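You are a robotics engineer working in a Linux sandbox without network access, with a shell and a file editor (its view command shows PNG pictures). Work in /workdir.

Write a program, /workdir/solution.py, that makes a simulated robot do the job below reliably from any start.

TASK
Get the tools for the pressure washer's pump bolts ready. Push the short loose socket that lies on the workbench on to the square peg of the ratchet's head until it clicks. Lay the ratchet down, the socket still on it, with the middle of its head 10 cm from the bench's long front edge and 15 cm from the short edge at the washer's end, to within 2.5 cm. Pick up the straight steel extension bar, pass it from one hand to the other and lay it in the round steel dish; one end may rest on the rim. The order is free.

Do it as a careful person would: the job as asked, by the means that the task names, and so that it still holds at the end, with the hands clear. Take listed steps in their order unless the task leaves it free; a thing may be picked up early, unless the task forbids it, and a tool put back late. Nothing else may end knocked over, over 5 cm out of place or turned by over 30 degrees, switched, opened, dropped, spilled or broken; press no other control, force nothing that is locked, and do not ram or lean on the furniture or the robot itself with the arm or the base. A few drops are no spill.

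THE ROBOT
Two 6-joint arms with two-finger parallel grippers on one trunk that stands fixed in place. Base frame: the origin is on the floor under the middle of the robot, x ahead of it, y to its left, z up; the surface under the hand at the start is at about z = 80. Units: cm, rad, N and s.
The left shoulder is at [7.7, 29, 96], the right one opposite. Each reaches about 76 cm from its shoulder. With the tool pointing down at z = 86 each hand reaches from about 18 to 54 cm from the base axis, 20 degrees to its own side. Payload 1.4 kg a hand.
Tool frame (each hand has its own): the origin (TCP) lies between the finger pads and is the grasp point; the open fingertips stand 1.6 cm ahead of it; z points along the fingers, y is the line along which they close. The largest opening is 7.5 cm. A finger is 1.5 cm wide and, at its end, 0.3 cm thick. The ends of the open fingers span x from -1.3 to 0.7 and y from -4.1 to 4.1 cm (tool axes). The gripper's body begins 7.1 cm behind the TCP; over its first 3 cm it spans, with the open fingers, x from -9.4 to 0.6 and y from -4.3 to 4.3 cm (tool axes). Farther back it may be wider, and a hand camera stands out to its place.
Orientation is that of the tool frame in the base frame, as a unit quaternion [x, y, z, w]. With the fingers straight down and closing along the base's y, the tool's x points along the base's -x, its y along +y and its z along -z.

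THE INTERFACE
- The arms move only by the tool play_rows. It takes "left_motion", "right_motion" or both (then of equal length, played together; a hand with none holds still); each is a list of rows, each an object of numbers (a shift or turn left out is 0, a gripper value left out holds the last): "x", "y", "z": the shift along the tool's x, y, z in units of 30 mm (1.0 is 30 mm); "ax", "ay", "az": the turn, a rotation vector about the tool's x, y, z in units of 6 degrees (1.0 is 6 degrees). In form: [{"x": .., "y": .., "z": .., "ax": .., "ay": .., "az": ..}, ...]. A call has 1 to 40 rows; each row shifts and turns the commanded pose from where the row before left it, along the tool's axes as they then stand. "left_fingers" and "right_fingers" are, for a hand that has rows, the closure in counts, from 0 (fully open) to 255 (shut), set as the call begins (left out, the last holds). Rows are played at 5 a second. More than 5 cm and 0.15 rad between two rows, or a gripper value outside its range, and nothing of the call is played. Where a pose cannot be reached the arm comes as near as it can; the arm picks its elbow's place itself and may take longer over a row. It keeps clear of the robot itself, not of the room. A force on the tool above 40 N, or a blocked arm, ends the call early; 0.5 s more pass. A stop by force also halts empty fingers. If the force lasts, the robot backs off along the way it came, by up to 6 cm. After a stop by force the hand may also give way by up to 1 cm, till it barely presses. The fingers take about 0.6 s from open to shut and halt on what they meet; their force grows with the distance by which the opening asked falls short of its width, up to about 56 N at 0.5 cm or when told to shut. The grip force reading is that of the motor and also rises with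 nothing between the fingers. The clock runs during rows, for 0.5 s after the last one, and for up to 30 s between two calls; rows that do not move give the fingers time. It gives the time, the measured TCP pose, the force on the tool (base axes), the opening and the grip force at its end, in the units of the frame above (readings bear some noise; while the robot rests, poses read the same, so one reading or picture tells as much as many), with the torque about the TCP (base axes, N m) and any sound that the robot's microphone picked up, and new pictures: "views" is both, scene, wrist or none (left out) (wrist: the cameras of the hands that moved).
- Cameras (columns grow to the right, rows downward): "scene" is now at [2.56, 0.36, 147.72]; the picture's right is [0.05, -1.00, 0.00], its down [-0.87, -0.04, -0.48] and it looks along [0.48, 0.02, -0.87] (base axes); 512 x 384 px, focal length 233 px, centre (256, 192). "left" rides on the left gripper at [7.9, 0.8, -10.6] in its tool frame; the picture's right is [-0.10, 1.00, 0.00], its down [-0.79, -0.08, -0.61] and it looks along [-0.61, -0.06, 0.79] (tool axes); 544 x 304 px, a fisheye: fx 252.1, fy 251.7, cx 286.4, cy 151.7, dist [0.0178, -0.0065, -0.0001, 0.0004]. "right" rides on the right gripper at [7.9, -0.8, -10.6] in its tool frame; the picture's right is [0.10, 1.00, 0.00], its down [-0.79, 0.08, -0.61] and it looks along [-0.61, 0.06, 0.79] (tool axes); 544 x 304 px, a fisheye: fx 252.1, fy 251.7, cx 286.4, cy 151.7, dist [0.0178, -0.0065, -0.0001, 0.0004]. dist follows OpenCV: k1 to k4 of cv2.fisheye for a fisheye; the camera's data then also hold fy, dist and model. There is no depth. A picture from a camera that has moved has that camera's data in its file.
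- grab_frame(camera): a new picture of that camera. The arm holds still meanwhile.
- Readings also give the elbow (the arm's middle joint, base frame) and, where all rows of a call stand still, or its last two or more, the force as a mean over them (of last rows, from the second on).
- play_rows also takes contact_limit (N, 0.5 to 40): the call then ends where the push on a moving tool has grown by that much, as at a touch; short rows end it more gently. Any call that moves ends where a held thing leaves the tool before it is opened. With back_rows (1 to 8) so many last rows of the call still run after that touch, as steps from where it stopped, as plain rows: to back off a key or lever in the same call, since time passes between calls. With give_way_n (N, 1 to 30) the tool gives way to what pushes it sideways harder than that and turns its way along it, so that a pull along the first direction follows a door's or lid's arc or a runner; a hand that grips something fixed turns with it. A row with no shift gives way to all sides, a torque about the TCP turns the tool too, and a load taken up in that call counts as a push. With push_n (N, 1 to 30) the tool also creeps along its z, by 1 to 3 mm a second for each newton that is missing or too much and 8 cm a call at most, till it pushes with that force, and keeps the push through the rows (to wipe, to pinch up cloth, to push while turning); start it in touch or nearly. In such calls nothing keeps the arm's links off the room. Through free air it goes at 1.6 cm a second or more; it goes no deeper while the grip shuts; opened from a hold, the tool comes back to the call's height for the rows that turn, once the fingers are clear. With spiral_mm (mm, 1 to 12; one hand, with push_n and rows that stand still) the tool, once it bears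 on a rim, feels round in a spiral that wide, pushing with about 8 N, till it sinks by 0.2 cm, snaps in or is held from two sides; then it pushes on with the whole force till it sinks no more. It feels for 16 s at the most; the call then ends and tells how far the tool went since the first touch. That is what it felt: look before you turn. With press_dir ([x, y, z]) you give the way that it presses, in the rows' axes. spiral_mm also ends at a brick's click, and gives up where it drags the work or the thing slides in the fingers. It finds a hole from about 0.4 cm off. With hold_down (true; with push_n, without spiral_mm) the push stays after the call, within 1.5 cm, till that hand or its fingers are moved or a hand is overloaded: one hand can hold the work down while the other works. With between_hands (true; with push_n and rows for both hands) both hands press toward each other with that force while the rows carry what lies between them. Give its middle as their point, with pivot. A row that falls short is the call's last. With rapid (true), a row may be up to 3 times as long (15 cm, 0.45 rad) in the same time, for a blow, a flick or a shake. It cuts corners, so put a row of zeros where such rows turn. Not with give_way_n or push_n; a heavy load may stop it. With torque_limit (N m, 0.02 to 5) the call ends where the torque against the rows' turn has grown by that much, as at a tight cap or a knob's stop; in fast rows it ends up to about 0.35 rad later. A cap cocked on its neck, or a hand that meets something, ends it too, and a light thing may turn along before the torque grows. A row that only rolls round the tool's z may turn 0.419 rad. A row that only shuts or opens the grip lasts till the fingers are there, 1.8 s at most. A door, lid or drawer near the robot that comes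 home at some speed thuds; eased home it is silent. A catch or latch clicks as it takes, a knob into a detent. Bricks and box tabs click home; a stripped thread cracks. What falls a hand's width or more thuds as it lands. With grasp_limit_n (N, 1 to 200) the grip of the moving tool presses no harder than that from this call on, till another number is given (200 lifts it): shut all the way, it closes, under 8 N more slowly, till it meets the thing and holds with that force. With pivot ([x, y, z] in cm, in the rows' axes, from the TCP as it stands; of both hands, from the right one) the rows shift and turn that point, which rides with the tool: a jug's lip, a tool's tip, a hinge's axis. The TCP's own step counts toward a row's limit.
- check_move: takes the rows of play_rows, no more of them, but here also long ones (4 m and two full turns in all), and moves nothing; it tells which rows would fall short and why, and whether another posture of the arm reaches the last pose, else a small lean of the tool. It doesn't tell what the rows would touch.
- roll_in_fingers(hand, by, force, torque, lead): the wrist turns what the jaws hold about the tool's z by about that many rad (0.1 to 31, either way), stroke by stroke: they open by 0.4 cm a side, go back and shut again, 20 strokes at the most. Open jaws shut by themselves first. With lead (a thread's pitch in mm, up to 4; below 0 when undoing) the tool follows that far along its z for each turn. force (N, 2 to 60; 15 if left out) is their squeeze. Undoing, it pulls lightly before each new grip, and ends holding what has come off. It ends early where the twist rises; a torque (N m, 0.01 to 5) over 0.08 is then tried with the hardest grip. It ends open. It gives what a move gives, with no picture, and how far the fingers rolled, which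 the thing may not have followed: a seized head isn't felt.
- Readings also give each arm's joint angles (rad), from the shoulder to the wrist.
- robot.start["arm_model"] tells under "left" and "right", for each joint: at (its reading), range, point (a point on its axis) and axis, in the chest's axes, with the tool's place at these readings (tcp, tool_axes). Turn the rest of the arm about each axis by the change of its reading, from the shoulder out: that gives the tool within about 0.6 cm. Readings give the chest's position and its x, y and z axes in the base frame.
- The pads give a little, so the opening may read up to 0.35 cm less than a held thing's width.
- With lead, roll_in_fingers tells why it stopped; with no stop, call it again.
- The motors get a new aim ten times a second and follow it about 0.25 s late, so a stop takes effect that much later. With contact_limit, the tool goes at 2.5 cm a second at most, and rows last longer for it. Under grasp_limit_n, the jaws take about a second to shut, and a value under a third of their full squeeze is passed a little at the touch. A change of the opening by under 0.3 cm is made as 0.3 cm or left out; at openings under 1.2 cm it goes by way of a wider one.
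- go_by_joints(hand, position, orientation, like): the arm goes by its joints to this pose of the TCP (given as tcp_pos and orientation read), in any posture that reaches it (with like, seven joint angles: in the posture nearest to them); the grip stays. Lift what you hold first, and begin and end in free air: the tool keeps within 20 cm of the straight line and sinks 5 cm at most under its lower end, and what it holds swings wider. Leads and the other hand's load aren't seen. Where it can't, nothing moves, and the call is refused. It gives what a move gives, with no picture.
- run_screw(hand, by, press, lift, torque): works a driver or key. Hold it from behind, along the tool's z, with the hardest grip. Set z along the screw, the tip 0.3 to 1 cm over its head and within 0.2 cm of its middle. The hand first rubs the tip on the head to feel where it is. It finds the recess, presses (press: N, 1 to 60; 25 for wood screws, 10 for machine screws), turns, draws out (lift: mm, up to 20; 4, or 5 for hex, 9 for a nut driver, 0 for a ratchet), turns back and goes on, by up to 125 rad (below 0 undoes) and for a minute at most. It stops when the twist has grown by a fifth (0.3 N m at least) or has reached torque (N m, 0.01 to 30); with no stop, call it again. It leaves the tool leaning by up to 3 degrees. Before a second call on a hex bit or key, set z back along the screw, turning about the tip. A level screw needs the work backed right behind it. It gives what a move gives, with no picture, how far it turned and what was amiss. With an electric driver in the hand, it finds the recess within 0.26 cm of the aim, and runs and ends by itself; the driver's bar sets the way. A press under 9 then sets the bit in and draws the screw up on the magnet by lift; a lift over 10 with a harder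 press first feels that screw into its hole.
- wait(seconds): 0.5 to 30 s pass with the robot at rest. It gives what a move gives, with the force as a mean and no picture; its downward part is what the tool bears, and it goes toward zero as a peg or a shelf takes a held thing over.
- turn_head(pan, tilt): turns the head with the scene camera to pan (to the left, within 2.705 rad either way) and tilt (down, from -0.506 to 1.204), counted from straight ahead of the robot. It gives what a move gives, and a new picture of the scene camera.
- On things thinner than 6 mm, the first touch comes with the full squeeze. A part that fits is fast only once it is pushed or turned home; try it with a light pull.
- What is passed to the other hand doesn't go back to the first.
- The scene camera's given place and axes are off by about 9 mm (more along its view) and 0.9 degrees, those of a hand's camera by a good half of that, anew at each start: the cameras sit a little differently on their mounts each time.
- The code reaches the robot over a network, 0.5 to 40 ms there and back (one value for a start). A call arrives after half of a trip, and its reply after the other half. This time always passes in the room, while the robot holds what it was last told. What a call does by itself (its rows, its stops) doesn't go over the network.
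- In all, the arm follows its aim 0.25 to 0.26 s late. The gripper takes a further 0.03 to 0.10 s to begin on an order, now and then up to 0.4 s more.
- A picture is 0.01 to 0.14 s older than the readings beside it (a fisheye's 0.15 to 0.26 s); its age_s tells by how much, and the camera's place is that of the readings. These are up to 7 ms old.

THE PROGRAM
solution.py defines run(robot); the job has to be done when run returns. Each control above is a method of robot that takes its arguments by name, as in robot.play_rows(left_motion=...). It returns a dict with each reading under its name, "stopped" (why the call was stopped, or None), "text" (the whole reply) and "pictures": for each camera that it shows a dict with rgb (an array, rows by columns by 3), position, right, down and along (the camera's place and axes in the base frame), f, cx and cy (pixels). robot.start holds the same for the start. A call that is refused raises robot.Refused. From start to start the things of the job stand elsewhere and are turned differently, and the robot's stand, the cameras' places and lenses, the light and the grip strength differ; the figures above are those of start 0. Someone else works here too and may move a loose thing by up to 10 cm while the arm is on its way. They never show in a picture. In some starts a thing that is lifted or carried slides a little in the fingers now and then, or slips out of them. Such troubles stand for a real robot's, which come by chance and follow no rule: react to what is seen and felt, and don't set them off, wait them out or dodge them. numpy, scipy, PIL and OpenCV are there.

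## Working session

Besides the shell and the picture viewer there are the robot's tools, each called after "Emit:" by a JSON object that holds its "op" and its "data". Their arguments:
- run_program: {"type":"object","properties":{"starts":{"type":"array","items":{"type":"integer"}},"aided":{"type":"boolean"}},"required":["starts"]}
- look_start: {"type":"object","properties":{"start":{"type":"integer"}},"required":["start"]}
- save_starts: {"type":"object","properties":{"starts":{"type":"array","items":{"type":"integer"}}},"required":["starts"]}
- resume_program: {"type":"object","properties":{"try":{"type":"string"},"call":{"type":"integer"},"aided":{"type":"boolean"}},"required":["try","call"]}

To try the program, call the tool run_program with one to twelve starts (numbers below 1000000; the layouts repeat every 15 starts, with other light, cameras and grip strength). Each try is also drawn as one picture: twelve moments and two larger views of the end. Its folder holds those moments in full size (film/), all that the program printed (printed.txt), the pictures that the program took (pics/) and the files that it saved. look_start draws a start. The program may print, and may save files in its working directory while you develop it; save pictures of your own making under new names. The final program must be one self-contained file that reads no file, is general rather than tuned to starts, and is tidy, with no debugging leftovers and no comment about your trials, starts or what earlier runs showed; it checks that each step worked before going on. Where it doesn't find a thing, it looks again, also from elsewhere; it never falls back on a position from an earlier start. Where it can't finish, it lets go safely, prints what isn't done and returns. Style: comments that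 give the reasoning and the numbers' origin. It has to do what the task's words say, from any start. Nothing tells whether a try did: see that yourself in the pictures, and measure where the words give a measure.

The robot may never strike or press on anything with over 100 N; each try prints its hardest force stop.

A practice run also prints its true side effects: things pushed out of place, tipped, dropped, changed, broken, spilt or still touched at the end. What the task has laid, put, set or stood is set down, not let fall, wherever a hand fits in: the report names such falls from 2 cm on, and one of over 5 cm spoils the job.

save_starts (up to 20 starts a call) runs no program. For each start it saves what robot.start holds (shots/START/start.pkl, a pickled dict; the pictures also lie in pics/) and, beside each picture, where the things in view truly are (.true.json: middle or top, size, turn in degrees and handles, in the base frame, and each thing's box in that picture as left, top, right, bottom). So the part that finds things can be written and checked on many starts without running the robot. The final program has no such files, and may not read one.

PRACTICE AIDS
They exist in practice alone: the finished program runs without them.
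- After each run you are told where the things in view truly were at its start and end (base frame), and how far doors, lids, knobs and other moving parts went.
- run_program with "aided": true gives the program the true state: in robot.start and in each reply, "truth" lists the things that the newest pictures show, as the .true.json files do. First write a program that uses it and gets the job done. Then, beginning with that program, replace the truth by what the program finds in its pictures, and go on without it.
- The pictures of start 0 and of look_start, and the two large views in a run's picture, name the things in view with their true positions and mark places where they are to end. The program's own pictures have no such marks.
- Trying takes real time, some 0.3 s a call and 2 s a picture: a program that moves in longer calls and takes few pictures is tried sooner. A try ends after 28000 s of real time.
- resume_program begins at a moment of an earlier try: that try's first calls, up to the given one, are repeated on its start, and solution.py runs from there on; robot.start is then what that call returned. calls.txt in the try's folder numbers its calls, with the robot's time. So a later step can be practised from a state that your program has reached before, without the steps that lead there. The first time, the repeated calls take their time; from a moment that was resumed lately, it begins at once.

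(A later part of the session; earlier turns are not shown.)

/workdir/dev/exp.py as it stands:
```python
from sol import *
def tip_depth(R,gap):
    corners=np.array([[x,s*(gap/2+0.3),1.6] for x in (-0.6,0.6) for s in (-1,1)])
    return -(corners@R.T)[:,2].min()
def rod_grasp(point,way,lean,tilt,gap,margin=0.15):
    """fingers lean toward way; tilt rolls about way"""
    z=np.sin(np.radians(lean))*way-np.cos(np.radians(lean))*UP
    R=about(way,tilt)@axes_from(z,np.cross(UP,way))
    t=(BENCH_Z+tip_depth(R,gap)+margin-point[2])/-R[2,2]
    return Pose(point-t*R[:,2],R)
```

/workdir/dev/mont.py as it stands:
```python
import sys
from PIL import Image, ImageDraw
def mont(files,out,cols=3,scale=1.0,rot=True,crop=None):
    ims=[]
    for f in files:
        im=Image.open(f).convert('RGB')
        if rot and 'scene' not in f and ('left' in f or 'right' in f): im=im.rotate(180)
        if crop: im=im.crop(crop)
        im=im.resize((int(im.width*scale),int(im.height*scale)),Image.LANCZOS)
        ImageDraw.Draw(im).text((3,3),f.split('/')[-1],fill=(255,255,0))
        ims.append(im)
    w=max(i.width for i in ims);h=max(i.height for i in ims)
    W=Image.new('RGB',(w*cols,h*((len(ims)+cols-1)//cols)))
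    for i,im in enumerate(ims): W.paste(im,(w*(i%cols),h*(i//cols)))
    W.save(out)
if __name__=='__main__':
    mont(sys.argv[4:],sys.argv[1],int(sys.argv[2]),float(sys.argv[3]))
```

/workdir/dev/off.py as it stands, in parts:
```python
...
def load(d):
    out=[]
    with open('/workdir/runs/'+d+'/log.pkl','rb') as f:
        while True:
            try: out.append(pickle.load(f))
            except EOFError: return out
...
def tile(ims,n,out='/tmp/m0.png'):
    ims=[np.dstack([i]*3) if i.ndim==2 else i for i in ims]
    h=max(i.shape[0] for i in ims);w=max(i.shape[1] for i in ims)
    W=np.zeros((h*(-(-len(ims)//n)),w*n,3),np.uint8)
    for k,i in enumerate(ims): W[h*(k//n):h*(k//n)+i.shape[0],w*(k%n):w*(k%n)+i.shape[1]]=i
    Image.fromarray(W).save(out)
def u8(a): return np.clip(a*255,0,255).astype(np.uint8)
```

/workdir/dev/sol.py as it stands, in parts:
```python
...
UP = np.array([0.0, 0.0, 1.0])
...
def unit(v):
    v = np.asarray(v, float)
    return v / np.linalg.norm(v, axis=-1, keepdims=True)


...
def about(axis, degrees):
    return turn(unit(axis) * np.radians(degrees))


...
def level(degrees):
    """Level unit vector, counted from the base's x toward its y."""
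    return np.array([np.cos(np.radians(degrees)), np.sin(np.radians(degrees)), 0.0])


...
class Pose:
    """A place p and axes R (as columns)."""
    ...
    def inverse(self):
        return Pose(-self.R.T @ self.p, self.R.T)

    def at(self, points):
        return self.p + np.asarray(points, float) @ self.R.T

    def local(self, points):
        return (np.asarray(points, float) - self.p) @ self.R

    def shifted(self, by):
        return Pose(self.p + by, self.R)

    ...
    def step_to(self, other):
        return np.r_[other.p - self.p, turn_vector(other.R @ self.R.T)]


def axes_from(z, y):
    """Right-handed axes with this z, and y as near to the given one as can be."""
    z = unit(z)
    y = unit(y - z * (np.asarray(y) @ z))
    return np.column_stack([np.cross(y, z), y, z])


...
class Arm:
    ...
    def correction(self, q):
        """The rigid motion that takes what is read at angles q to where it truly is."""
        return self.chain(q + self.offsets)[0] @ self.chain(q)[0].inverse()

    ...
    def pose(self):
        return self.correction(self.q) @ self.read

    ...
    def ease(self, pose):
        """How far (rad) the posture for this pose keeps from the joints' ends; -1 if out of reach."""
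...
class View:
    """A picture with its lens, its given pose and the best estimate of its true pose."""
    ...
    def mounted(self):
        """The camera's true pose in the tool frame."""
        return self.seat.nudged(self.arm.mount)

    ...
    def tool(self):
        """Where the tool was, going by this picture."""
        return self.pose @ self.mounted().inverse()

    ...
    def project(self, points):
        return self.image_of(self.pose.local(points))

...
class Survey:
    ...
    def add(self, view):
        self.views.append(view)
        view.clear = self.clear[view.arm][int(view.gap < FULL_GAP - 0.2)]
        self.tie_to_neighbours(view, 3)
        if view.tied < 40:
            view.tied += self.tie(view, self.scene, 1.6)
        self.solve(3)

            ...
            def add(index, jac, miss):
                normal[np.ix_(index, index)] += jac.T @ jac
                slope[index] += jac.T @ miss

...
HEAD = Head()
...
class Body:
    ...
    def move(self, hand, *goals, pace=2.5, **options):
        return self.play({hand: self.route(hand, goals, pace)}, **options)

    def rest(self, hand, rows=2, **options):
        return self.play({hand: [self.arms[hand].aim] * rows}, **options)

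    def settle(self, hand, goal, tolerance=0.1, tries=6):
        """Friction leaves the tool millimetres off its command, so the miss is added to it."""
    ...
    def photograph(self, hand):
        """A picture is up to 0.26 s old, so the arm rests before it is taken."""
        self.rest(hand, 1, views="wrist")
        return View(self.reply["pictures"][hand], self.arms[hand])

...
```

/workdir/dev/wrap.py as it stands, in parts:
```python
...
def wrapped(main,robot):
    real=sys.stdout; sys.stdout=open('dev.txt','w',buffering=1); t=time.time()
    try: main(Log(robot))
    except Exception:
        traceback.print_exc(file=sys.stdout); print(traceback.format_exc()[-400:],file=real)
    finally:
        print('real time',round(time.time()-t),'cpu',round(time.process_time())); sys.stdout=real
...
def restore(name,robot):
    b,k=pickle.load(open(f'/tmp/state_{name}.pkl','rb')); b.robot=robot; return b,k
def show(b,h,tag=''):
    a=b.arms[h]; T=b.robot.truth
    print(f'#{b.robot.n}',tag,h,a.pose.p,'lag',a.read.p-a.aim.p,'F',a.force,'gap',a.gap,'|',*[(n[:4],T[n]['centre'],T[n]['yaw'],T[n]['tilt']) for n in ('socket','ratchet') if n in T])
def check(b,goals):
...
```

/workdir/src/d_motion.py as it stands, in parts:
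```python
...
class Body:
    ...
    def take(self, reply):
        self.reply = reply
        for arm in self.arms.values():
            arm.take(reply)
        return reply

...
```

```bash
cd /workdir; cat runs/013_start8/dev.txt | cut -c1-400 | head -30; python3 - <<'EOF'
import sys,glob; sys.path.insert(0,'dev')
from mont import mont
fs=sorted(glob.glob('runs/012_start8/pics/*right.png'))[-2:]+sorted(glob.glob('runs/013_start8/pics/*right.png'))[-6:]
mont(fs,'/tmp/m0.png',4,3.5,crop=(190,110,310,240))
EOF
```

```text
#91 4 right [39.7  -3.95 85.5 ] lag [-0.09 -0.08 -0.77] F [5.9 3.5 4.3] gap 1.86 | ('sock', [38.7, -3.6, 84.6], -76.0, 3) ('ratc', [37.0, 4.3, 81.6], -75.0, 6)
socket in head [ 0.03 -0.14  0.85] [3.61, 3.04, 3.28]
#92 8 right [39.69 -3.98 85.43] lag [-0.1  -0.11 -0.84] F [2.3 2.2 7. ] gap 1.86 | ('sock', [38.7, -3.6, 84.6], -76.0, 3) ('ratc', [37.0, 4.3, 81.6], -75.0, 6)
socket in head [ 0.05 -0.14  0.78] [3.55, 2.58, 7.4]
#93 12 right [39.69 -3.99 85.37] lag [-0.1  -0.12 -0.91] F [ 1.6  1.7 10.9] gap 1.86 | ('sock', [38.7, -3.6, 84.6], -76.0, 3) ('ratc', [37.0, 4.3, 81.6], -75.0, 6)
socket in head [ 0.05 -0.12  0.72] [2.88, 2.41, 11.09]
#94 16 right [39.73 -4.02 85.32] lag [-0.07 -0.15 -0.97] F [ 1.   1.3 15.6] gap 1.86 | ('sock', [38.7, -3.6, 84.5], -76.0, 4) ('ratc', [37.0, 4.3, 81.6], -75.0, 6)
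socket in head [ 0.08 -0.09  0.66] [1.08, 1.12, 14.79]
#95 20 right [39.74 -4.02 85.27] lag [-0.06 -0.15 -1.02] F [ 1.3  1.7 19.3] gap 1.86 | ('sock', [38.7, -3.6, 84.5], -76.0, 4) ('ratc', [37.0, 4.3, 81.6], -75.0, 6)
socket in head [ 0.07 -0.07  0.61] [1.15, 1.41, 19.3]
#96 25 right [39.75 -4.   85.21] lag [-0.05 -0.13 -1.08] F [ 0.2  1.4 23.3] gap 1.86 | ('sock', [38.7, -3.6, 84.5], -76.0, 4) ('ratc', [37.0, 4.3, 81.6], -75.0, 5)
socket in head [ 0.05 -0.05  0.56] [0.78, 1.52, 23.4]
#97 30 right [38.64 -4.34 83.73] lag [-1.15 -0.48 -2.52] F [-2.3 -1.2 23.1] gap 1.86 | ('sock', [37.9, -3.9, 83.6], -75.0, 55) ('ratc', [37.0, 4.3, 81.6], -75.0, 5)
socket in head [ 0.06 -1.4  -0.88] [-1.47, -0.3, 25.85]
clock: 155.7
left_tcp_pos: [36.96, 5.47, 81.88]
left_orientation: [0.586, 0.751, -0.178, 0.248]
left_contact_force: [0.6, 0.7, 3.0]
left_mean force: [0.06, 1.06, 3.92]
left_moment: [0.03, 0.02, -0.06]
left_finger_gap: 1.15
left_grip_force: 59.5
left_joint angles: [0.572, 0.375, 0.0, 2.129, 0.143, 1.182, -0.651]
left_elbow: [15.8, 23.71, 120.6]
right_tcp_pos: [37.67, -4.35, 83.91]
right_orientation: [-0.102, 0.995, -0.014, -0.008]
right_contact_force: [-2.3, -1.2, 23.1]
right_mean force: [-1.47, -0.3, 25.85]
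right_moment: [-0.03, -0.22, 0.01]
right_finger_gap: 1.86
```

View /tmp/m0.png

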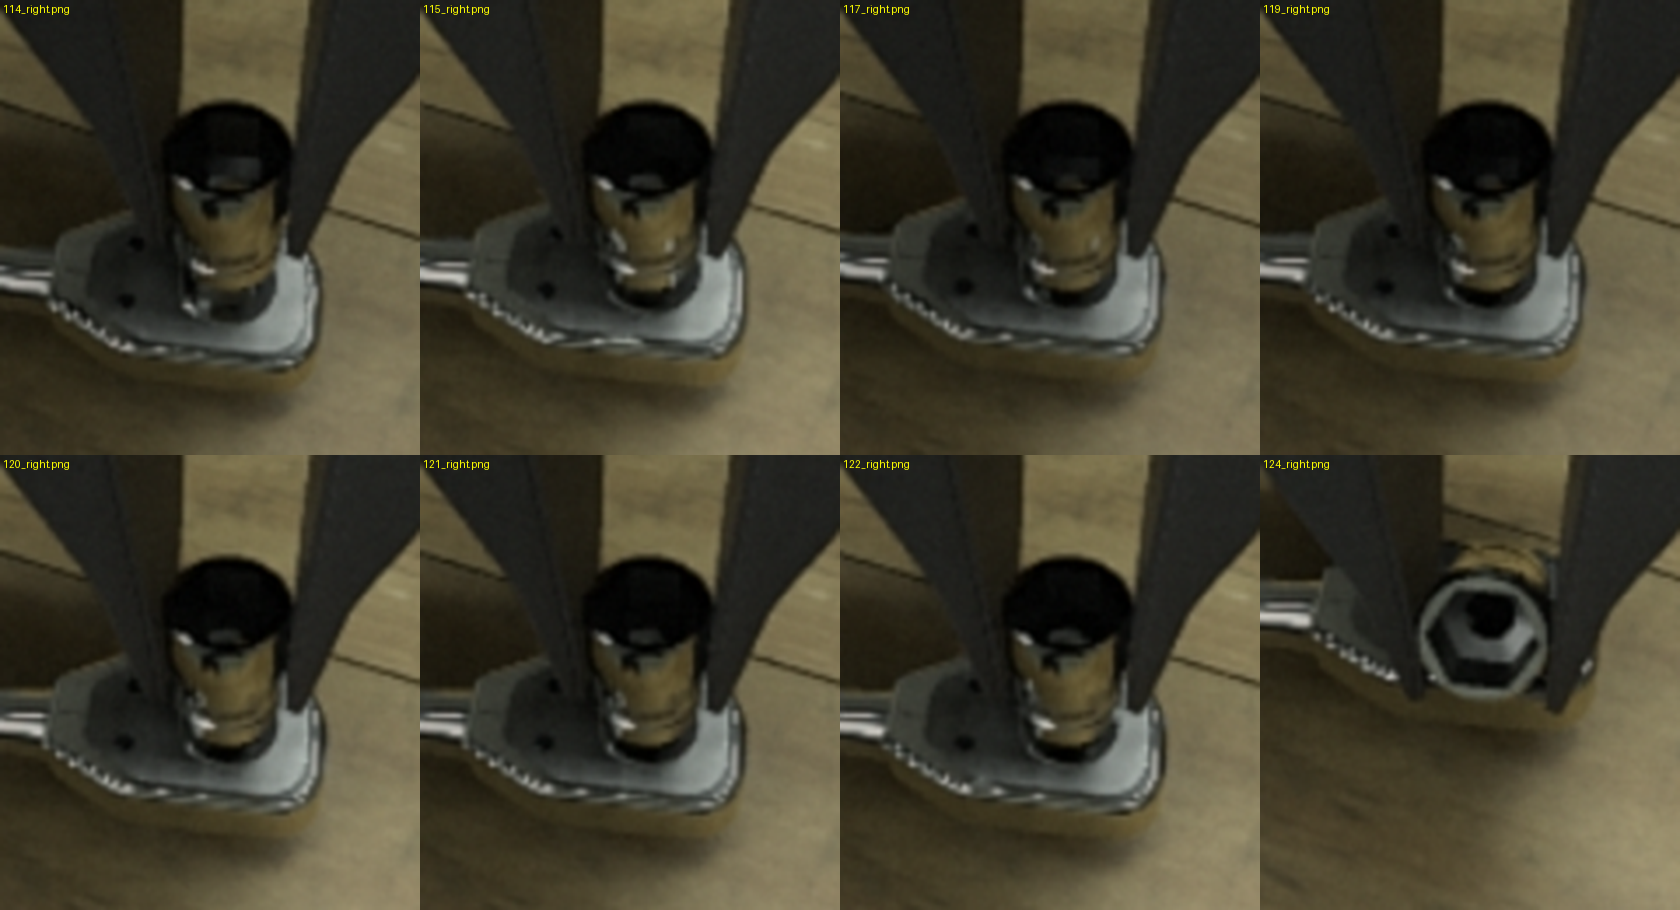

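```bash
cd /workdir; cat > solution.py <<'EOF'
import sys; sys.path.insert(0,'/workdir/dev')
from sol import *
from wrap import *
from exp import *
def main(robot):
    b,k=restore('a',robot); s=b.survey; h='right'; arm=b.arms[h]; L=b.arms['left']; robot.n=49
    H,inhand=k['H'],k['inhand']
    b.move(h,arm.pose.shifted(5*UP))
    P=Pose([38,-6,96],b.lean(h,0,0,70)); print(arm.ease(P)); b.move(h,P); b.settle(h,P)
    S=arm.pose@inhand; seat=[v for v in s.views if v.arm is L][0].mounted()
    out=[]
    for d,lean in ((9,(90,0,20)),(7,(60,0,25)),(7,(90,0,40))):
        R=b.lean('left',*lean); ray=unit(np.array([0.3*np.sin(0),0,1.0])); ray=about([0,1,0],-15)@ray
        cam=S.p-d*(R@ray) if lean[2]>30 else S.p+d*S.R[:,2]
        G=Pose(cam-R@seat.p,R); print(G.p,L.ease(G),G.local(S.p))
    # camera on the socket's axis, socket seen beside the fingers
    for d,off in ((9,35),(7,45)):
        best=None
        for yaw in range(0,100,15):
            for pit in range(-10,50,10):
                for rol in range(-10,70,10):
                    R=b.lean('left',yaw,pit,rol); G=Pose(S.p+d*S.R[:,2]-R@seat.p,R)
                    v=(G@seat).local(S.p); a=np.degrees(np.arctan2(v[0],v[2])),np.degrees(np.arctan2(v[1],v[2]))
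                    if abs(abs(a[0])-off)<8 and -25<a[1]<0:
                        e=L.ease(G)
                        if e>0.1 and (best is None or e>best[0]):
                            if check(b,{'left':[L.correction(L.q).inverse()@G]})['text'].startswith('every'): best=(e,G,(yaw,pit,rol),a)
        print(best and (best[0],best[1].p,best[2:]))
        if best: b.move('left',best[1]); out.append(b.photograph('left'))
    pickle.dump((out,S),open('/tmp/under.pkl','wb'))
def run(robot): wrapped(main,robot)
EOF
```

```text
(no output)
```

Emit:
{"op": "resume_program", "data": {"try": "007_start8", "call": 49, "aided": true}}

```text
start 8: the program ran to its end; ended at 110 s after 22 calls; force stops 0; side effects: socket is still touched; picture: runs/014_start8/film.png
truly, at the start (base frame, cm): ratchet middle [45.1, 4.1, 81.6], turned -90.0 degrees; workbench top [73.2, -47.4, 80.0], turned -90.0 degrees; extension bar middle [36.8, -18.8, 80.7], turned -91.0 degrees; steel parts dish middle [54.0, -17.0, 82.1], turned -90.0 degrees; socket middle [40.0, 0.0, 81.3], turned -90.0 degrees; pump bolt middle [69.5, 13.8, 80.6], turned -138.0 degrees; right washer wheel middle [73.5, -16.4, 95.3], turned to 0.0 degrees (shut 0.0, open 360.0)
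truly, at the end (base frame, cm): ratchet middle [45.1, 4.1, 81.6], turned -90.0 degrees; workbench top [73.2, -47.4, 80.0], turned -90.0 degrees; extension bar middle [36.8, -18.8, 80.7], turned -91.0 degrees; steel parts dish middle [54.0, -17.0, 82.1], turned -90.0 degrees; socket middle [36.7, -4.6, 95.8], turned -89.0 degrees; right washer wheel middle [73.5, -16.4, 95.3], turned to 0.0 degrees (shut 0.0, open 360.0); pump bolt middle [69.5, 13.8, 80.6], turned -138.0 degrees; old pump inlet nut middle [86.6, 0.3, 87.6], turned to -0.0 degrees (shut 0.0, open 360.0); pump bolt middle [78.2, 16.8, 80.6], turned 30.0 degrees; hose coupler middle [79.3, 9.6, 116.9], turned -135.0 degrees; dipstick middle [86.8, -11.4, 110.1], turned -124.0 degrees
truly, parts that move: right washer wheel turns from 0 (shut) to 360 (open) degrees: 0 at the start, 0 to 0 on the way, 0 at the end; old pump inlet nut turns from 0 (shut) to 360 (open) degrees: -0 at the start, -0 to -0 on the way, -0 at the end; right engine lug slides from 0 (shut) to 0 (open) mm: 0 at the start, 0 to 0 on the way, 0 at the end
```

```bash
cd /workdir; cat runs/014_start8/dev.txt | cut -c1-300 | grep -v check_move | head -30;  python3 dev/mont.py /tmp/m0.png 2 1.7 $(ls runs/014_start8/pics/*left.png | tail -2) $(ls runs/014_start8/film/* | tail -1)
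```

```text
0.38129423835598886
[36.77 -6.36 84.17] 0.43931703470047423 [ -1.23   1.18 -11.18]
[40.82 -8.47 85.66] 0.24928368596968495 [  1.72  -2.31 -10.57]
[ 36.8  -11.12  95.53] 0.4041666033752428 [ 5.96  1.16 -4.44]
(np.float64(0.6492137773932457), array([46.16, -6.12, 93.05]), ((45, 20, 60), (np.float64(-40.748873678022356), np.float64(-1.3170954684426681))))
(np.float64(0.6698390797326156), array([47.59, -6.65, 94.51]), ((45, 30, 60), (np.float64(-47.07299558477287), np.float64(-3.310416240909172))))
real time 39 cpu 2
```

View /tmp/m0.png

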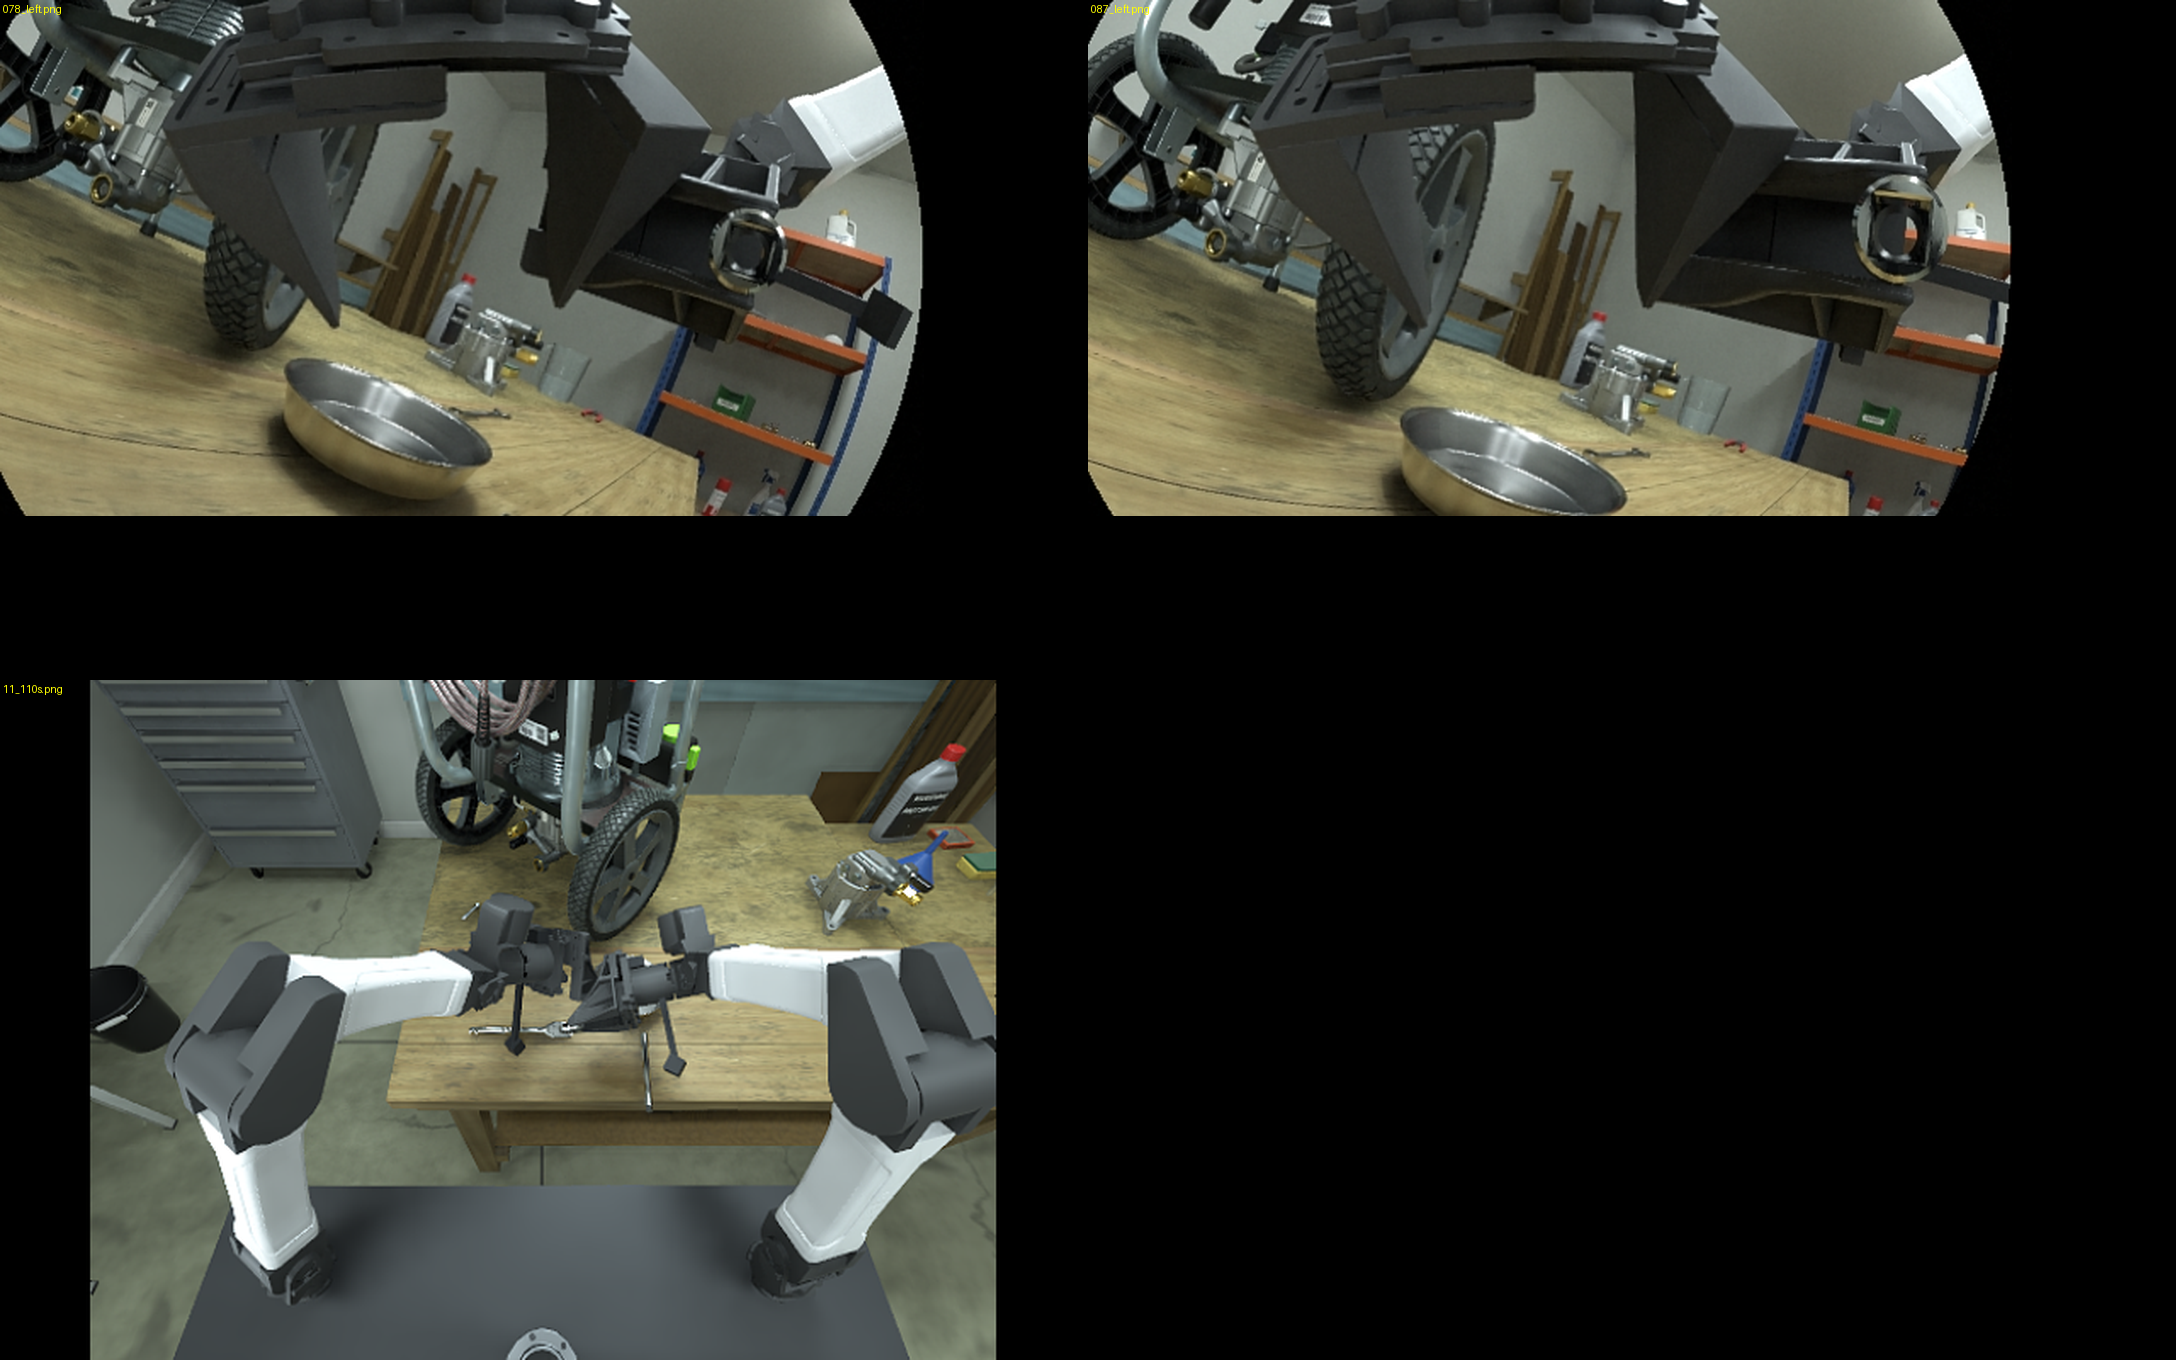

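```bash
cd /workdir; python3 - <<'EOF'
import sys; sys.path.insert(0,'/workdir/dev')
from off import *
vs,S=pickle.load(open('/tmp/under.pkl','rb')); ims=[]
g=np.stack(np.meshgrid(np.arange(-1.6,1.6,0.005),np.arange(-1.6,1.6,0.005)),-1); g=np.concatenate([g,0*g[...,:1]],-1)
for v in vs:
    px=v.project(S.at(g)).astype(np.float32)
    im=cv2.remap(v.rgb,px,None,cv2.INTER_CUBIC); im=u8((im/255.)**0.6)
    for k in range(20,640,100): im[k,::6]=(255,0,0); im[::6,k]=(255,0,0)
    ims.append(im)
tile(ims,2)
EOF
```

```text
(no output)
```

View /tmp/m0.png

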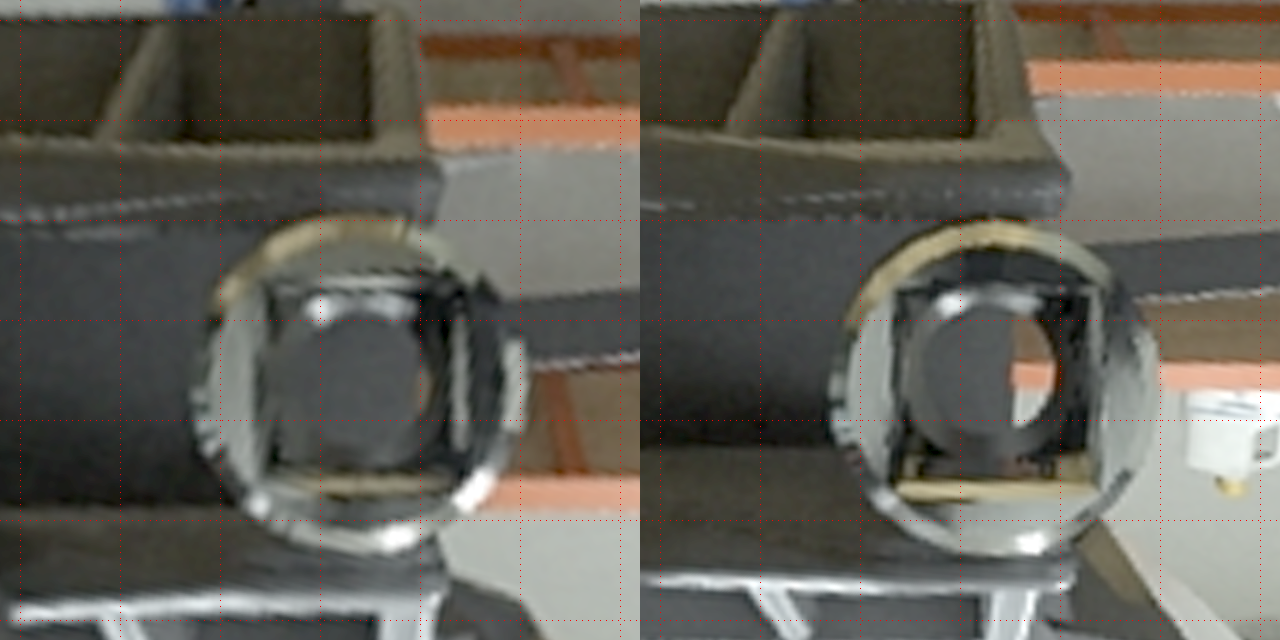

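```bash
cd /workdir; cat > /tmp/t1.py <<'EOF'
import sys; sys.path.insert(0,'/workdir/dev')
from off import *
b,k=pickle.load(open('/tmp/state_d.pkl','rb')); H,inhand=k['H'],k['inhand']; arm=b.arms['right']
L=load('013_start8'); vs=b.survey.views[-3:]
for n,kk,r in L[1:3]:
    arm.take(r); v=View(r['pictures']['right'],arm); b.survey.add(v); vs.append(v)
def circ(r,z): return np.array([[*(r*level(a))[:2],z] for a in range(0,360,12)])
ims=[]
for v in vs:
    c=v.project(H.p); x0,y0=int(c[0])-55,int(c[1])-40; Z=6
    im=cv2.resize(v.rgb[y0:y0+110,x0:x0+110],None,fx=Z,fy=Z,interpolation=cv2.INTER_CUBIC); im=u8((im/255.)**0.6)
    S=v.tool@inhand
    for pts,col in ((H.at(HEAD.edges),(255,0,0)),(H.at(HEAD.SCREWS),(255,0,0)),(S.at(circ(0.83,0)),(0,255,0)),(S.at(circ(0.93,-2.7)),(0,255,255))):
        for p in v.project(pts): cv2.circle(im,tuple(np.round((p-[x0,y0]+0.5)*Z-0.5).astype(int)),1,col,-1)
    ims.append(im[::-1,::-1]); print(H.local(S.p),v.tied, H.local(v.pose.p))
tile(ims,3)
EOF
python3 /tmp/t1.py
```

```text
[-0.51  1.27  3.72] 186 [ 0.86 -6.02 16.66]
[0.   1.83 2.81] 188 [ 2.71 -7.76 13.89]
[ 0.01 -0.09  1.3 ] 188 [ 0.92 -7.76 14.06]
[ 0.04 -0.16  0.86] 191 [ 0.95 -7.88 13.58]
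[ 0.02 -0.19  0.87] 200 [ 1.   -7.97 13.5 ]
```

View /tmp/m0.png

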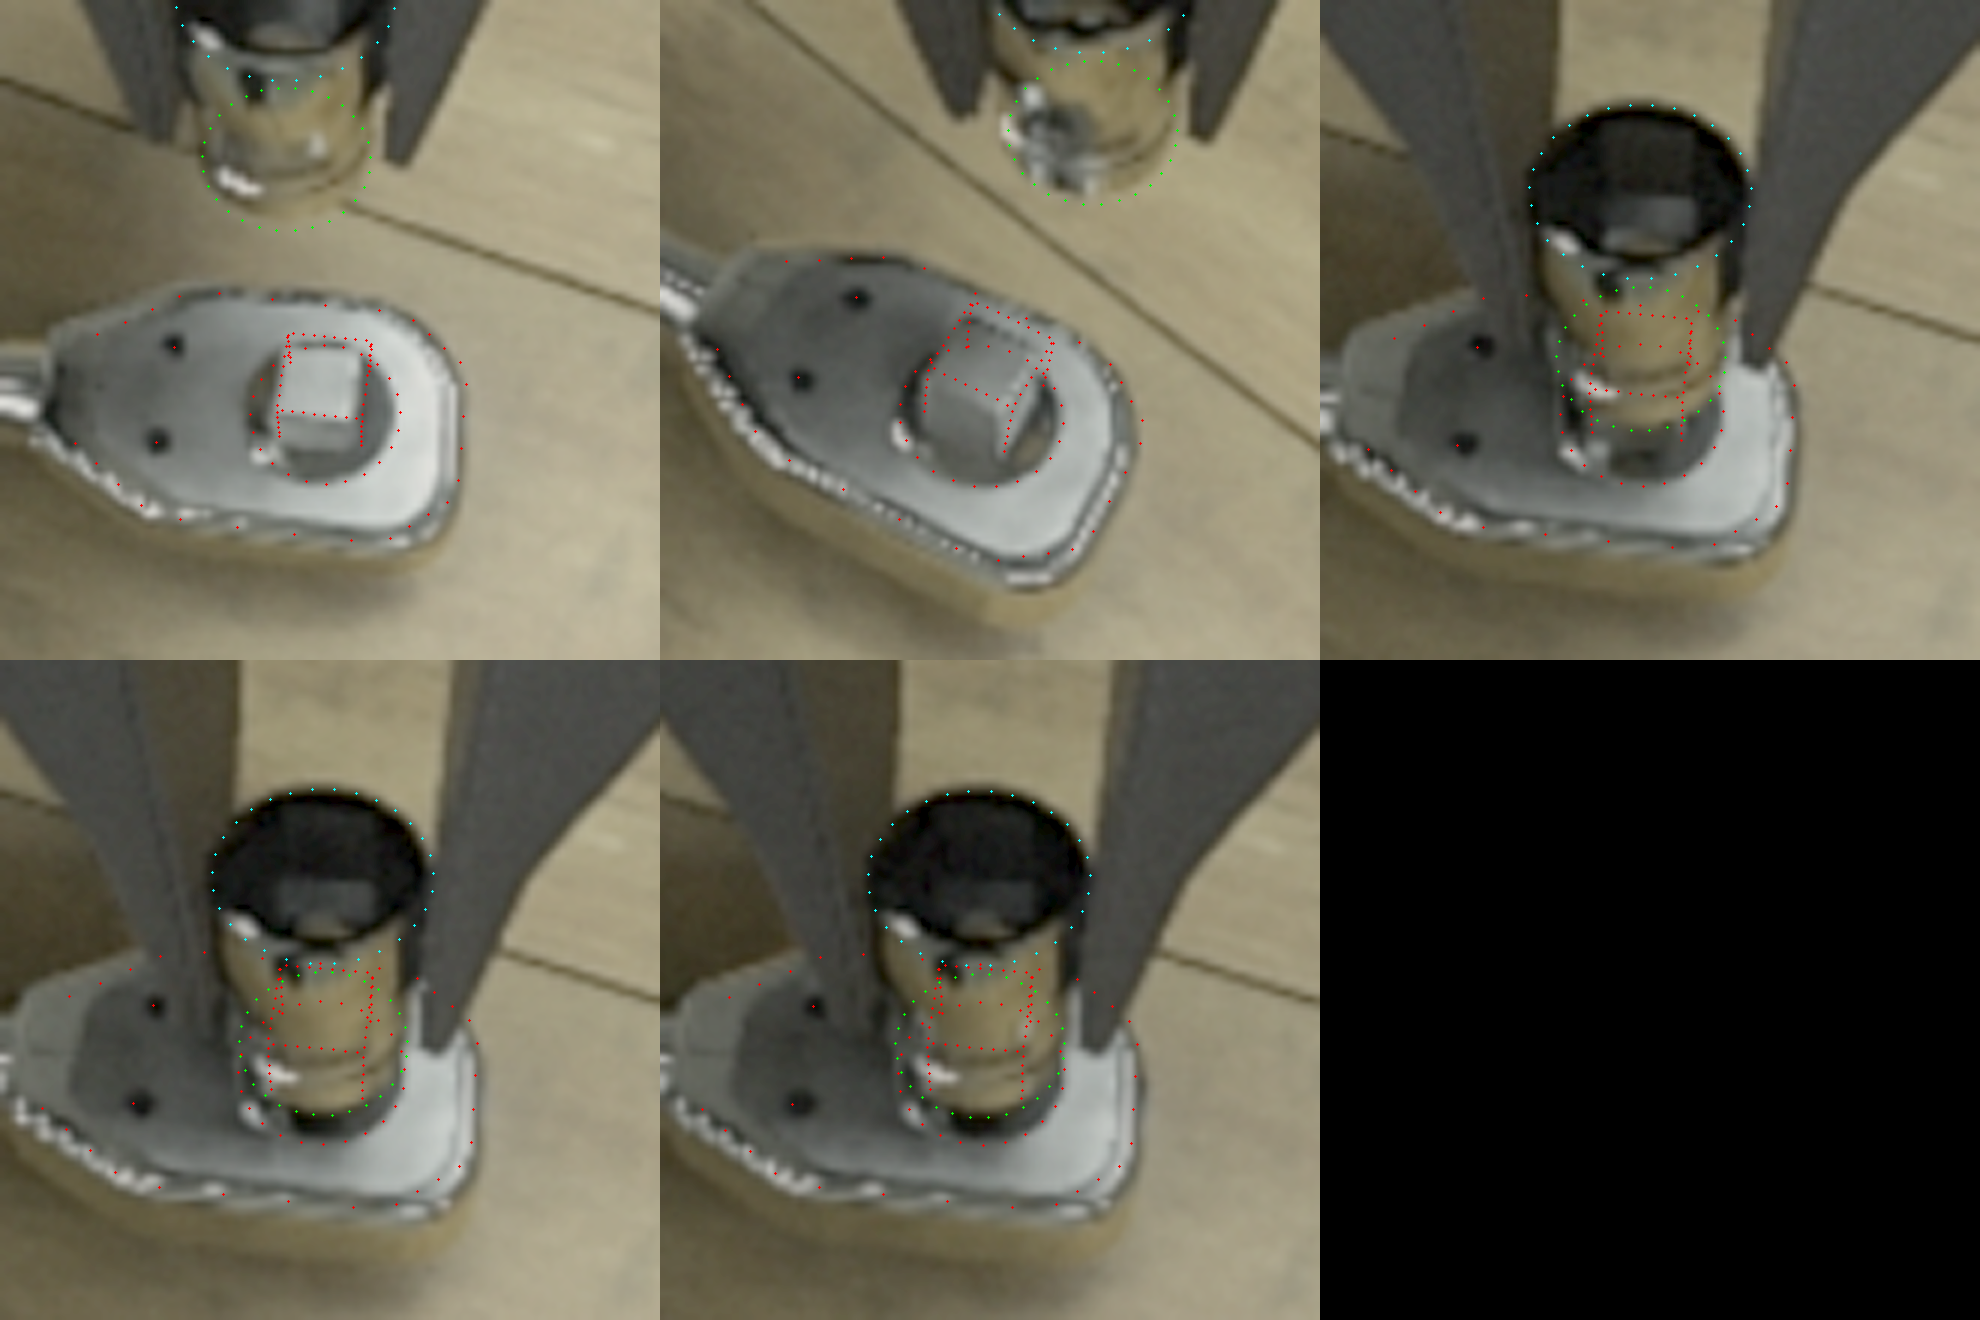

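```bash
cd /workdir; cat > solution.py <<'EOF'
import sys; sys.path.insert(0,'/workdir/dev')
from sol import *
from wrap import *
from exp import *
def main(robot):
    b,k=restore('d',robot); s=b.survey; h='right'; arm=b.arms[h]; L=b.arms['left']; robot.n=90
    held,H,inhand=k['held'],k['H'],k['inhand']
    Ri=axes_from(-H.R[:,2],-H.R[:,0])
    def at(x,y,z): return Pose(H.at([x,y,z]),Ri)@inhand.inverse()
    for x,y in [(0,0),(0,0.1),(0,-0.1),(0.1,0),(-0.1,0),(0,0.2),(0,-0.25),(0.1,0.1),(-0.1,0.1),(0.1,-0.1),(-0.1,-0.1),(0.2,0),(-0.2,0)]:
        b.move(h,at(x,y,2.6),at(x,y,1.6),pace=0.5); e=b.settle(h,at(x,y,1.3),0.05,8); p0=H.local((arm.pose@inhand).p)
        b.rest(h,6,push_n=6,views='wrist'); p=H.local((arm.pose@inhand).p)
        print((x,y),'hover',p0,'touch',p,'rot',np.degrees(arm.pose.step_to(at(0,0,0))[3:]),b.reply['right_mean force'],robot.truth['socket']['centre'],robot.n)
        if p[2]<0.6: break
        arm.aim=arm.read
    else: return
    for f in (10,15,20,25):
        b.rest(h,8,push_n=f,views='wrist'); show(b,h,f); print('socket in head',H.local((arm.pose@inhand).p),b.reply['right_mean force'])
    print(b.reply['text'])
def run(robot): wrapped(main,robot)
EOF
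```

```text
(no output)
```

Emit:
{"op": "resume_program", "data": {"try": "012_start8", "call": 90, "aided": true}}

```text
start 8: the program ran to its end; ended at 253 s after 105 calls; force stops 0; side effects: ratchet is still touched; socket is still touched; picture: runs/015_start8/film.png
truly, at the start (base frame, cm): ratchet middle [45.1, 4.1, 81.6], turned -90.0 degrees; workbench top [73.2, -47.4, 80.0], turned -90.0 degrees; extension bar middle [36.8, -18.8, 80.7], turned -91.0 degrees; steel parts dish middle [54.0, -17.0, 82.1], turned -90.0 degrees; socket middle [40.0, 0.0, 81.3], turned -90.0 degrees; pump bolt middle [69.5, 13.8, 80.6], turned -138.0 degrees; right washer wheel middle [73.5, -16.4, 95.3], turned to 0.0 degrees (shut 0.0, open 360.0)
truly, at the end (base frame, cm): ratchet middle [37.1, 4.1, 81.6], turned -75.0 degrees; workbench top [73.2, -47.4, 80.0], turned -90.0 degrees; extension bar middle [36.8, -18.8, 80.7], turned -91.0 degrees; steel parts dish middle [54.0, -17.0, 82.1], turned -90.0 degrees; socket middle [39.1, -3.7, 83.4], turned -76.0 degrees; pump bolt middle [69.5, 13.8, 80.6], turned -138.0 degrees; right washer wheel middle [73.5, -16.4, 95.3], turned to 0.0 degrees (shut 0.0, open 360.0)
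truly, parts that move: right washer wheel turns from 0 (shut) to 360 (open) degrees: 0 at the start, 0 to 0 on the way, 0 at the end
```

```bash
cd /workdir; cat runs/015_start8/dev.txt | cut -c1-300 | head -60
```

```text
(0, 0) hover [-0.01 -0.03  1.29] touch [0.01 0.13 0.63] rot [-0.24  0.51 -0.13] [2.76, 2.09, 1.76] [38.9, -3.5, 84.4] 99
(0, 0.1) hover [ 0.16 -0.13  1.03] touch [-0.01  0.17  0.81] rot [-0.32  0.16  0.1 ] [3.55, 3.07, 2.88] [38.9, -3.4, 84.6] 109
(0, -0.1) hover [ 0.06 -0.    1.61] touch [-0.05  0.27  0.82] rot [-0.63  0.94  0.2 ] [1.3, 1.18, 3.03] [39.0, -3.4, 84.6] 119
(0.1, 0) hover [0.09 0.03 1.32] touch [0.07 0.04 0.79] rot [-0.08  0.07 -0.12] [1.1, 1.01, 4.17] [38.8, -3.5, 84.6] 128
(-0.1, 0) hover [-0.1   0.04  1.18] touch [-0.16  0.15  0.83] rot [-0.22  0.4  -0.13] [3.41, 2.29, 3.09] [39.0, -3.4, 84.6] 138
(0, 0.2) hover [-0.01  0.2   1.3 ] touch [0.02 0.16 0.81] rot [ 0.02  0.19 -0.  ] [2.0, 1.65, 4.17] [38.9, -3.5, 84.6] 144
(0, -0.25) hover [-0.04 -0.26  1.32] touch [-0.12  0.07  0.8 ] rot [-0.61  0.83 -0.03] [4.23, 3.22, 2.27] [38.8, -3.4, 84.6] 152
(0.1, 0.1) hover [0.17 0.06 1.05] touch [0.18 0.09 0.81] rot [ 0.04  0.09 -0.23] [4.22, 3.69, 4.47] [38.9, -3.6, 84.6] 162
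(-0.1, 0.1) hover [-0.08  0.12  1.3 ] touch [-0.15  0.18  0.79] rot [-0.1   0.18 -0.01] [0.78, 0.44, 3.88] [39.0, -3.4, 84.6] 169
(0.1, -0.1) hover [ 0.15 -0.11  1.34] touch [0.05 0.04 0.83] rot [-0.49  0.61  0.09] [3.85, 3.06, 2.8] [38.8, -3.6, 84.6] 179
(-0.1, -0.1) hover [-0.09 -0.06  1.33] touch [-0.16  0.18  0.8 ] rot [-0.51  0.83 -0.02] [1.79, 1.22, 4.08] [39.0, -3.4, 84.6] 181
(0.2, 0) hover [0.2  0.07 1.41] touch [0.15 0.21 0.59] rot [-0.36  0.75 -0.02] [3.42, 2.84, 1.35] [39.0, -3.7, 84.4] 191
#192 10 right [40.09 -4.05 84.91] lag [-0.09 -0.31 -3.15] F [2.5 1.9 8.3] gap 1.86 | ('sock', [39.1, -3.7, 84.1], -76.0, 4) ('ratc', [37.1, 4.1, 81.6], -75.0, 6)
socket in head [0.19 0.25 0.24] [3.43, 2.88, 6.88]
#193 15 right [40.11 -4.04 84.68] lag [-0.07 -0.31 -3.38] F [ 1.7  2.4 13.7] gap 1.86 | ('sock', [39.1, -3.7, 83.9], -76.0, 4) ('ratc', [37.1, 4.1, 81.6], -75.0, 6)
socket in head [0.17 0.28 0.02] [2.04, 1.73, 12.63]
   [#194 play_rows] heard: snap
#194 20 right [40.11 -4.06 84.18] lag [-0.07 -0.33 -3.89] F [-0.8  0.  17.8] gap 1.86 | ('sock', [39.1, -3.7, 83.4], -76.0, 4) ('ratc', [37.2, 4.1, 81.6], -75.0, 6)
socket in head [ 0.17  0.27 -0.49] [-0.23, 0.3, 16.73]
#195 25 right [40.14 -4.05 84.12] lag [-0.04 -0.31 -3.95] F [-0.2 -0.8 23.1] gap 1.86 | ('sock', [39.1, -3.7, 83.4], -76.0, 4) ('ratc', [37.1, 4.1, 81.6], -75.0, 6)
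socket in head [ 0.15  0.29 -0.55] [-0.06, 0.26, 22.7]
clock: 253.1
left_tcp_pos: [37.11, 5.38, 81.85]
left_orientation: [0.584, 0.751, -0.176, 0.252]
left_contact_force: [-1.1, 0.0, 2.3]
left_mean force: [-0.36, 0.25, 2.11]
left_moment: [0.09, 0.19, 0.03]
left_finger_gap: 1.15
left_grip_force: 59.5
left_joint angles: [0.574, 0.375, 0.0, 2.131, 0.129, 1.185, -0.649]
left_elbow: [15.8, 23.71, 120.6]
right_tcp_pos: [39.16, -4.04, 84.25]
right_orientation: [-0.097, 0.995, -0.007, 0.022]
right_contact_force: [-0.2, -0.8, 23.1]
right_mean force: [-0.06, 0.26, 22.7]
right_moment: [-0.14, -0.05, -0.03]
right_finger_gap: 1.86
right_grip_force: 59.6
right_joint angles: [0.634, 0.794, 0.0, 1.26, 1.054, 1.606, 0.438]
right_elbow: [22.79, -17.68, 114.5]
right joints allow a turn about the tool's z of: [1.571, -0.524]
chest position: [-0.04, 0.0, 96.0]
chest axes: [[1.0, 0.0, 0.0004], [0.0, 1.0, 0.0], [-0.0004, 0.0, 1.0]]
head pan, tilt: [0.002, 1.0]
real time 188 cpu 1
```

```bash
cd /workdir; cat > solution.py <<'EOF'
import sys; sys.path.insert(0,'/workdir/dev')
from sol import *
from wrap import *
from exp import *
def main(robot):
    b,k=restore('d',robot); s=b.survey; h='right'; arm=b.arms[h]; L=b.arms['left']; robot.n=90
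    held,H,inhand=k['held'],k['H'],k['inhand']
    Ri=axes_from(-H.R[:,2],-H.R[:,0])
    def at(x,y,z): return Pose(H.at([x,y,z]),Ri)@inhand.inverse()
    for w,x,y in [(12,0,-0.25),(12,0.2,0),(12,-0.2,0),(8,0,-0.25),(8,0.2,0),(8,-0.2,0.2),(5,0.2,0),(3,-0.15,0)]:
        H=L.pose@held
        b.move(h,at(x,y,3.0),at(x,y,1.8),pace=0.5); e=b.settle(h,at(x,y,1.3),0.07,6); p0=H.local((arm.pose@inhand).p); t=b.reply['clock']
        b.rest(h,5,push_n=9,spiral_mm=w,views='wrist'); p=H.local((arm.pose@inhand).p)
        print((w,x,y),'hover',p0,'touch',p,'t',round(b.reply['clock']-t,1),b.reply['right_mean force'] if 'right_mean force' in b.reply else '',robot.truth['socket']['centre'],robot.truth['socket']['tilt'],robot.truth['ratchet']['centre'],robot.n)
        arm.aim=arm.read if b.reply['stopped'] else arm.read.shifted(-2.0*UP)
        b.move(h,arm.pose.shifted(2*H.R[:,2]),pace=0.5); show(b,h)
def run(robot): wrapped(main,robot)
EOF
```

```text
(no output)
```

Emit:
{"op": "resume_program", "data": {"try": "012_start8", "call": 90, "aided": true}}

```text
start 8: the program ran to its end; ended at 355 s after 67 calls; force stops 0; side effects: ratchet is still touched; socket is still touched; picture: runs/016_start8/film.png
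truly, at the start (base frame, cm): ratchet middle [45.1, 4.1, 81.6], turned -90.0 degrees; workbench top [73.2, -47.4, 80.0], turned -90.0 degrees; extension bar middle [36.8, -18.8, 80.7], turned -91.0 degrees; steel parts dish middle [54.0, -17.0, 82.1], turned -90.0 degrees; socket middle [40.0, 0.0, 81.3], turned -90.0 degrees; pump bolt middle [69.5, 13.8, 80.6], turned -138.0 degrees; right washer wheel middle [73.5, -16.4, 95.3], turned to 0.0 degrees (shut 0.0, open 360.0)
truly, at the end (base frame, cm): ratchet middle [37.3, 4.1, 81.6], turned -75.0 degrees; workbench top [73.2, -47.4, 80.0], turned -90.0 degrees; extension bar middle [36.8, -18.8, 80.7], turned -91.0 degrees; steel parts dish middle [54.0, -17.0, 82.1], turned -90.0 degrees; socket middle [39.2, -3.5, 85.8], turned -76.0 degrees; pump bolt middle [69.5, 13.8, 80.6], turned -138.0 degrees; right washer wheel middle [73.5, -16.4, 95.3], turned to 0.0 degrees (shut 0.0, open 360.0)
truly, parts that move: right washer wheel turns from 0 (shut) to 360 (open) degrees: 0 at the start, 0 to 0 on the way, 0 at the end
```

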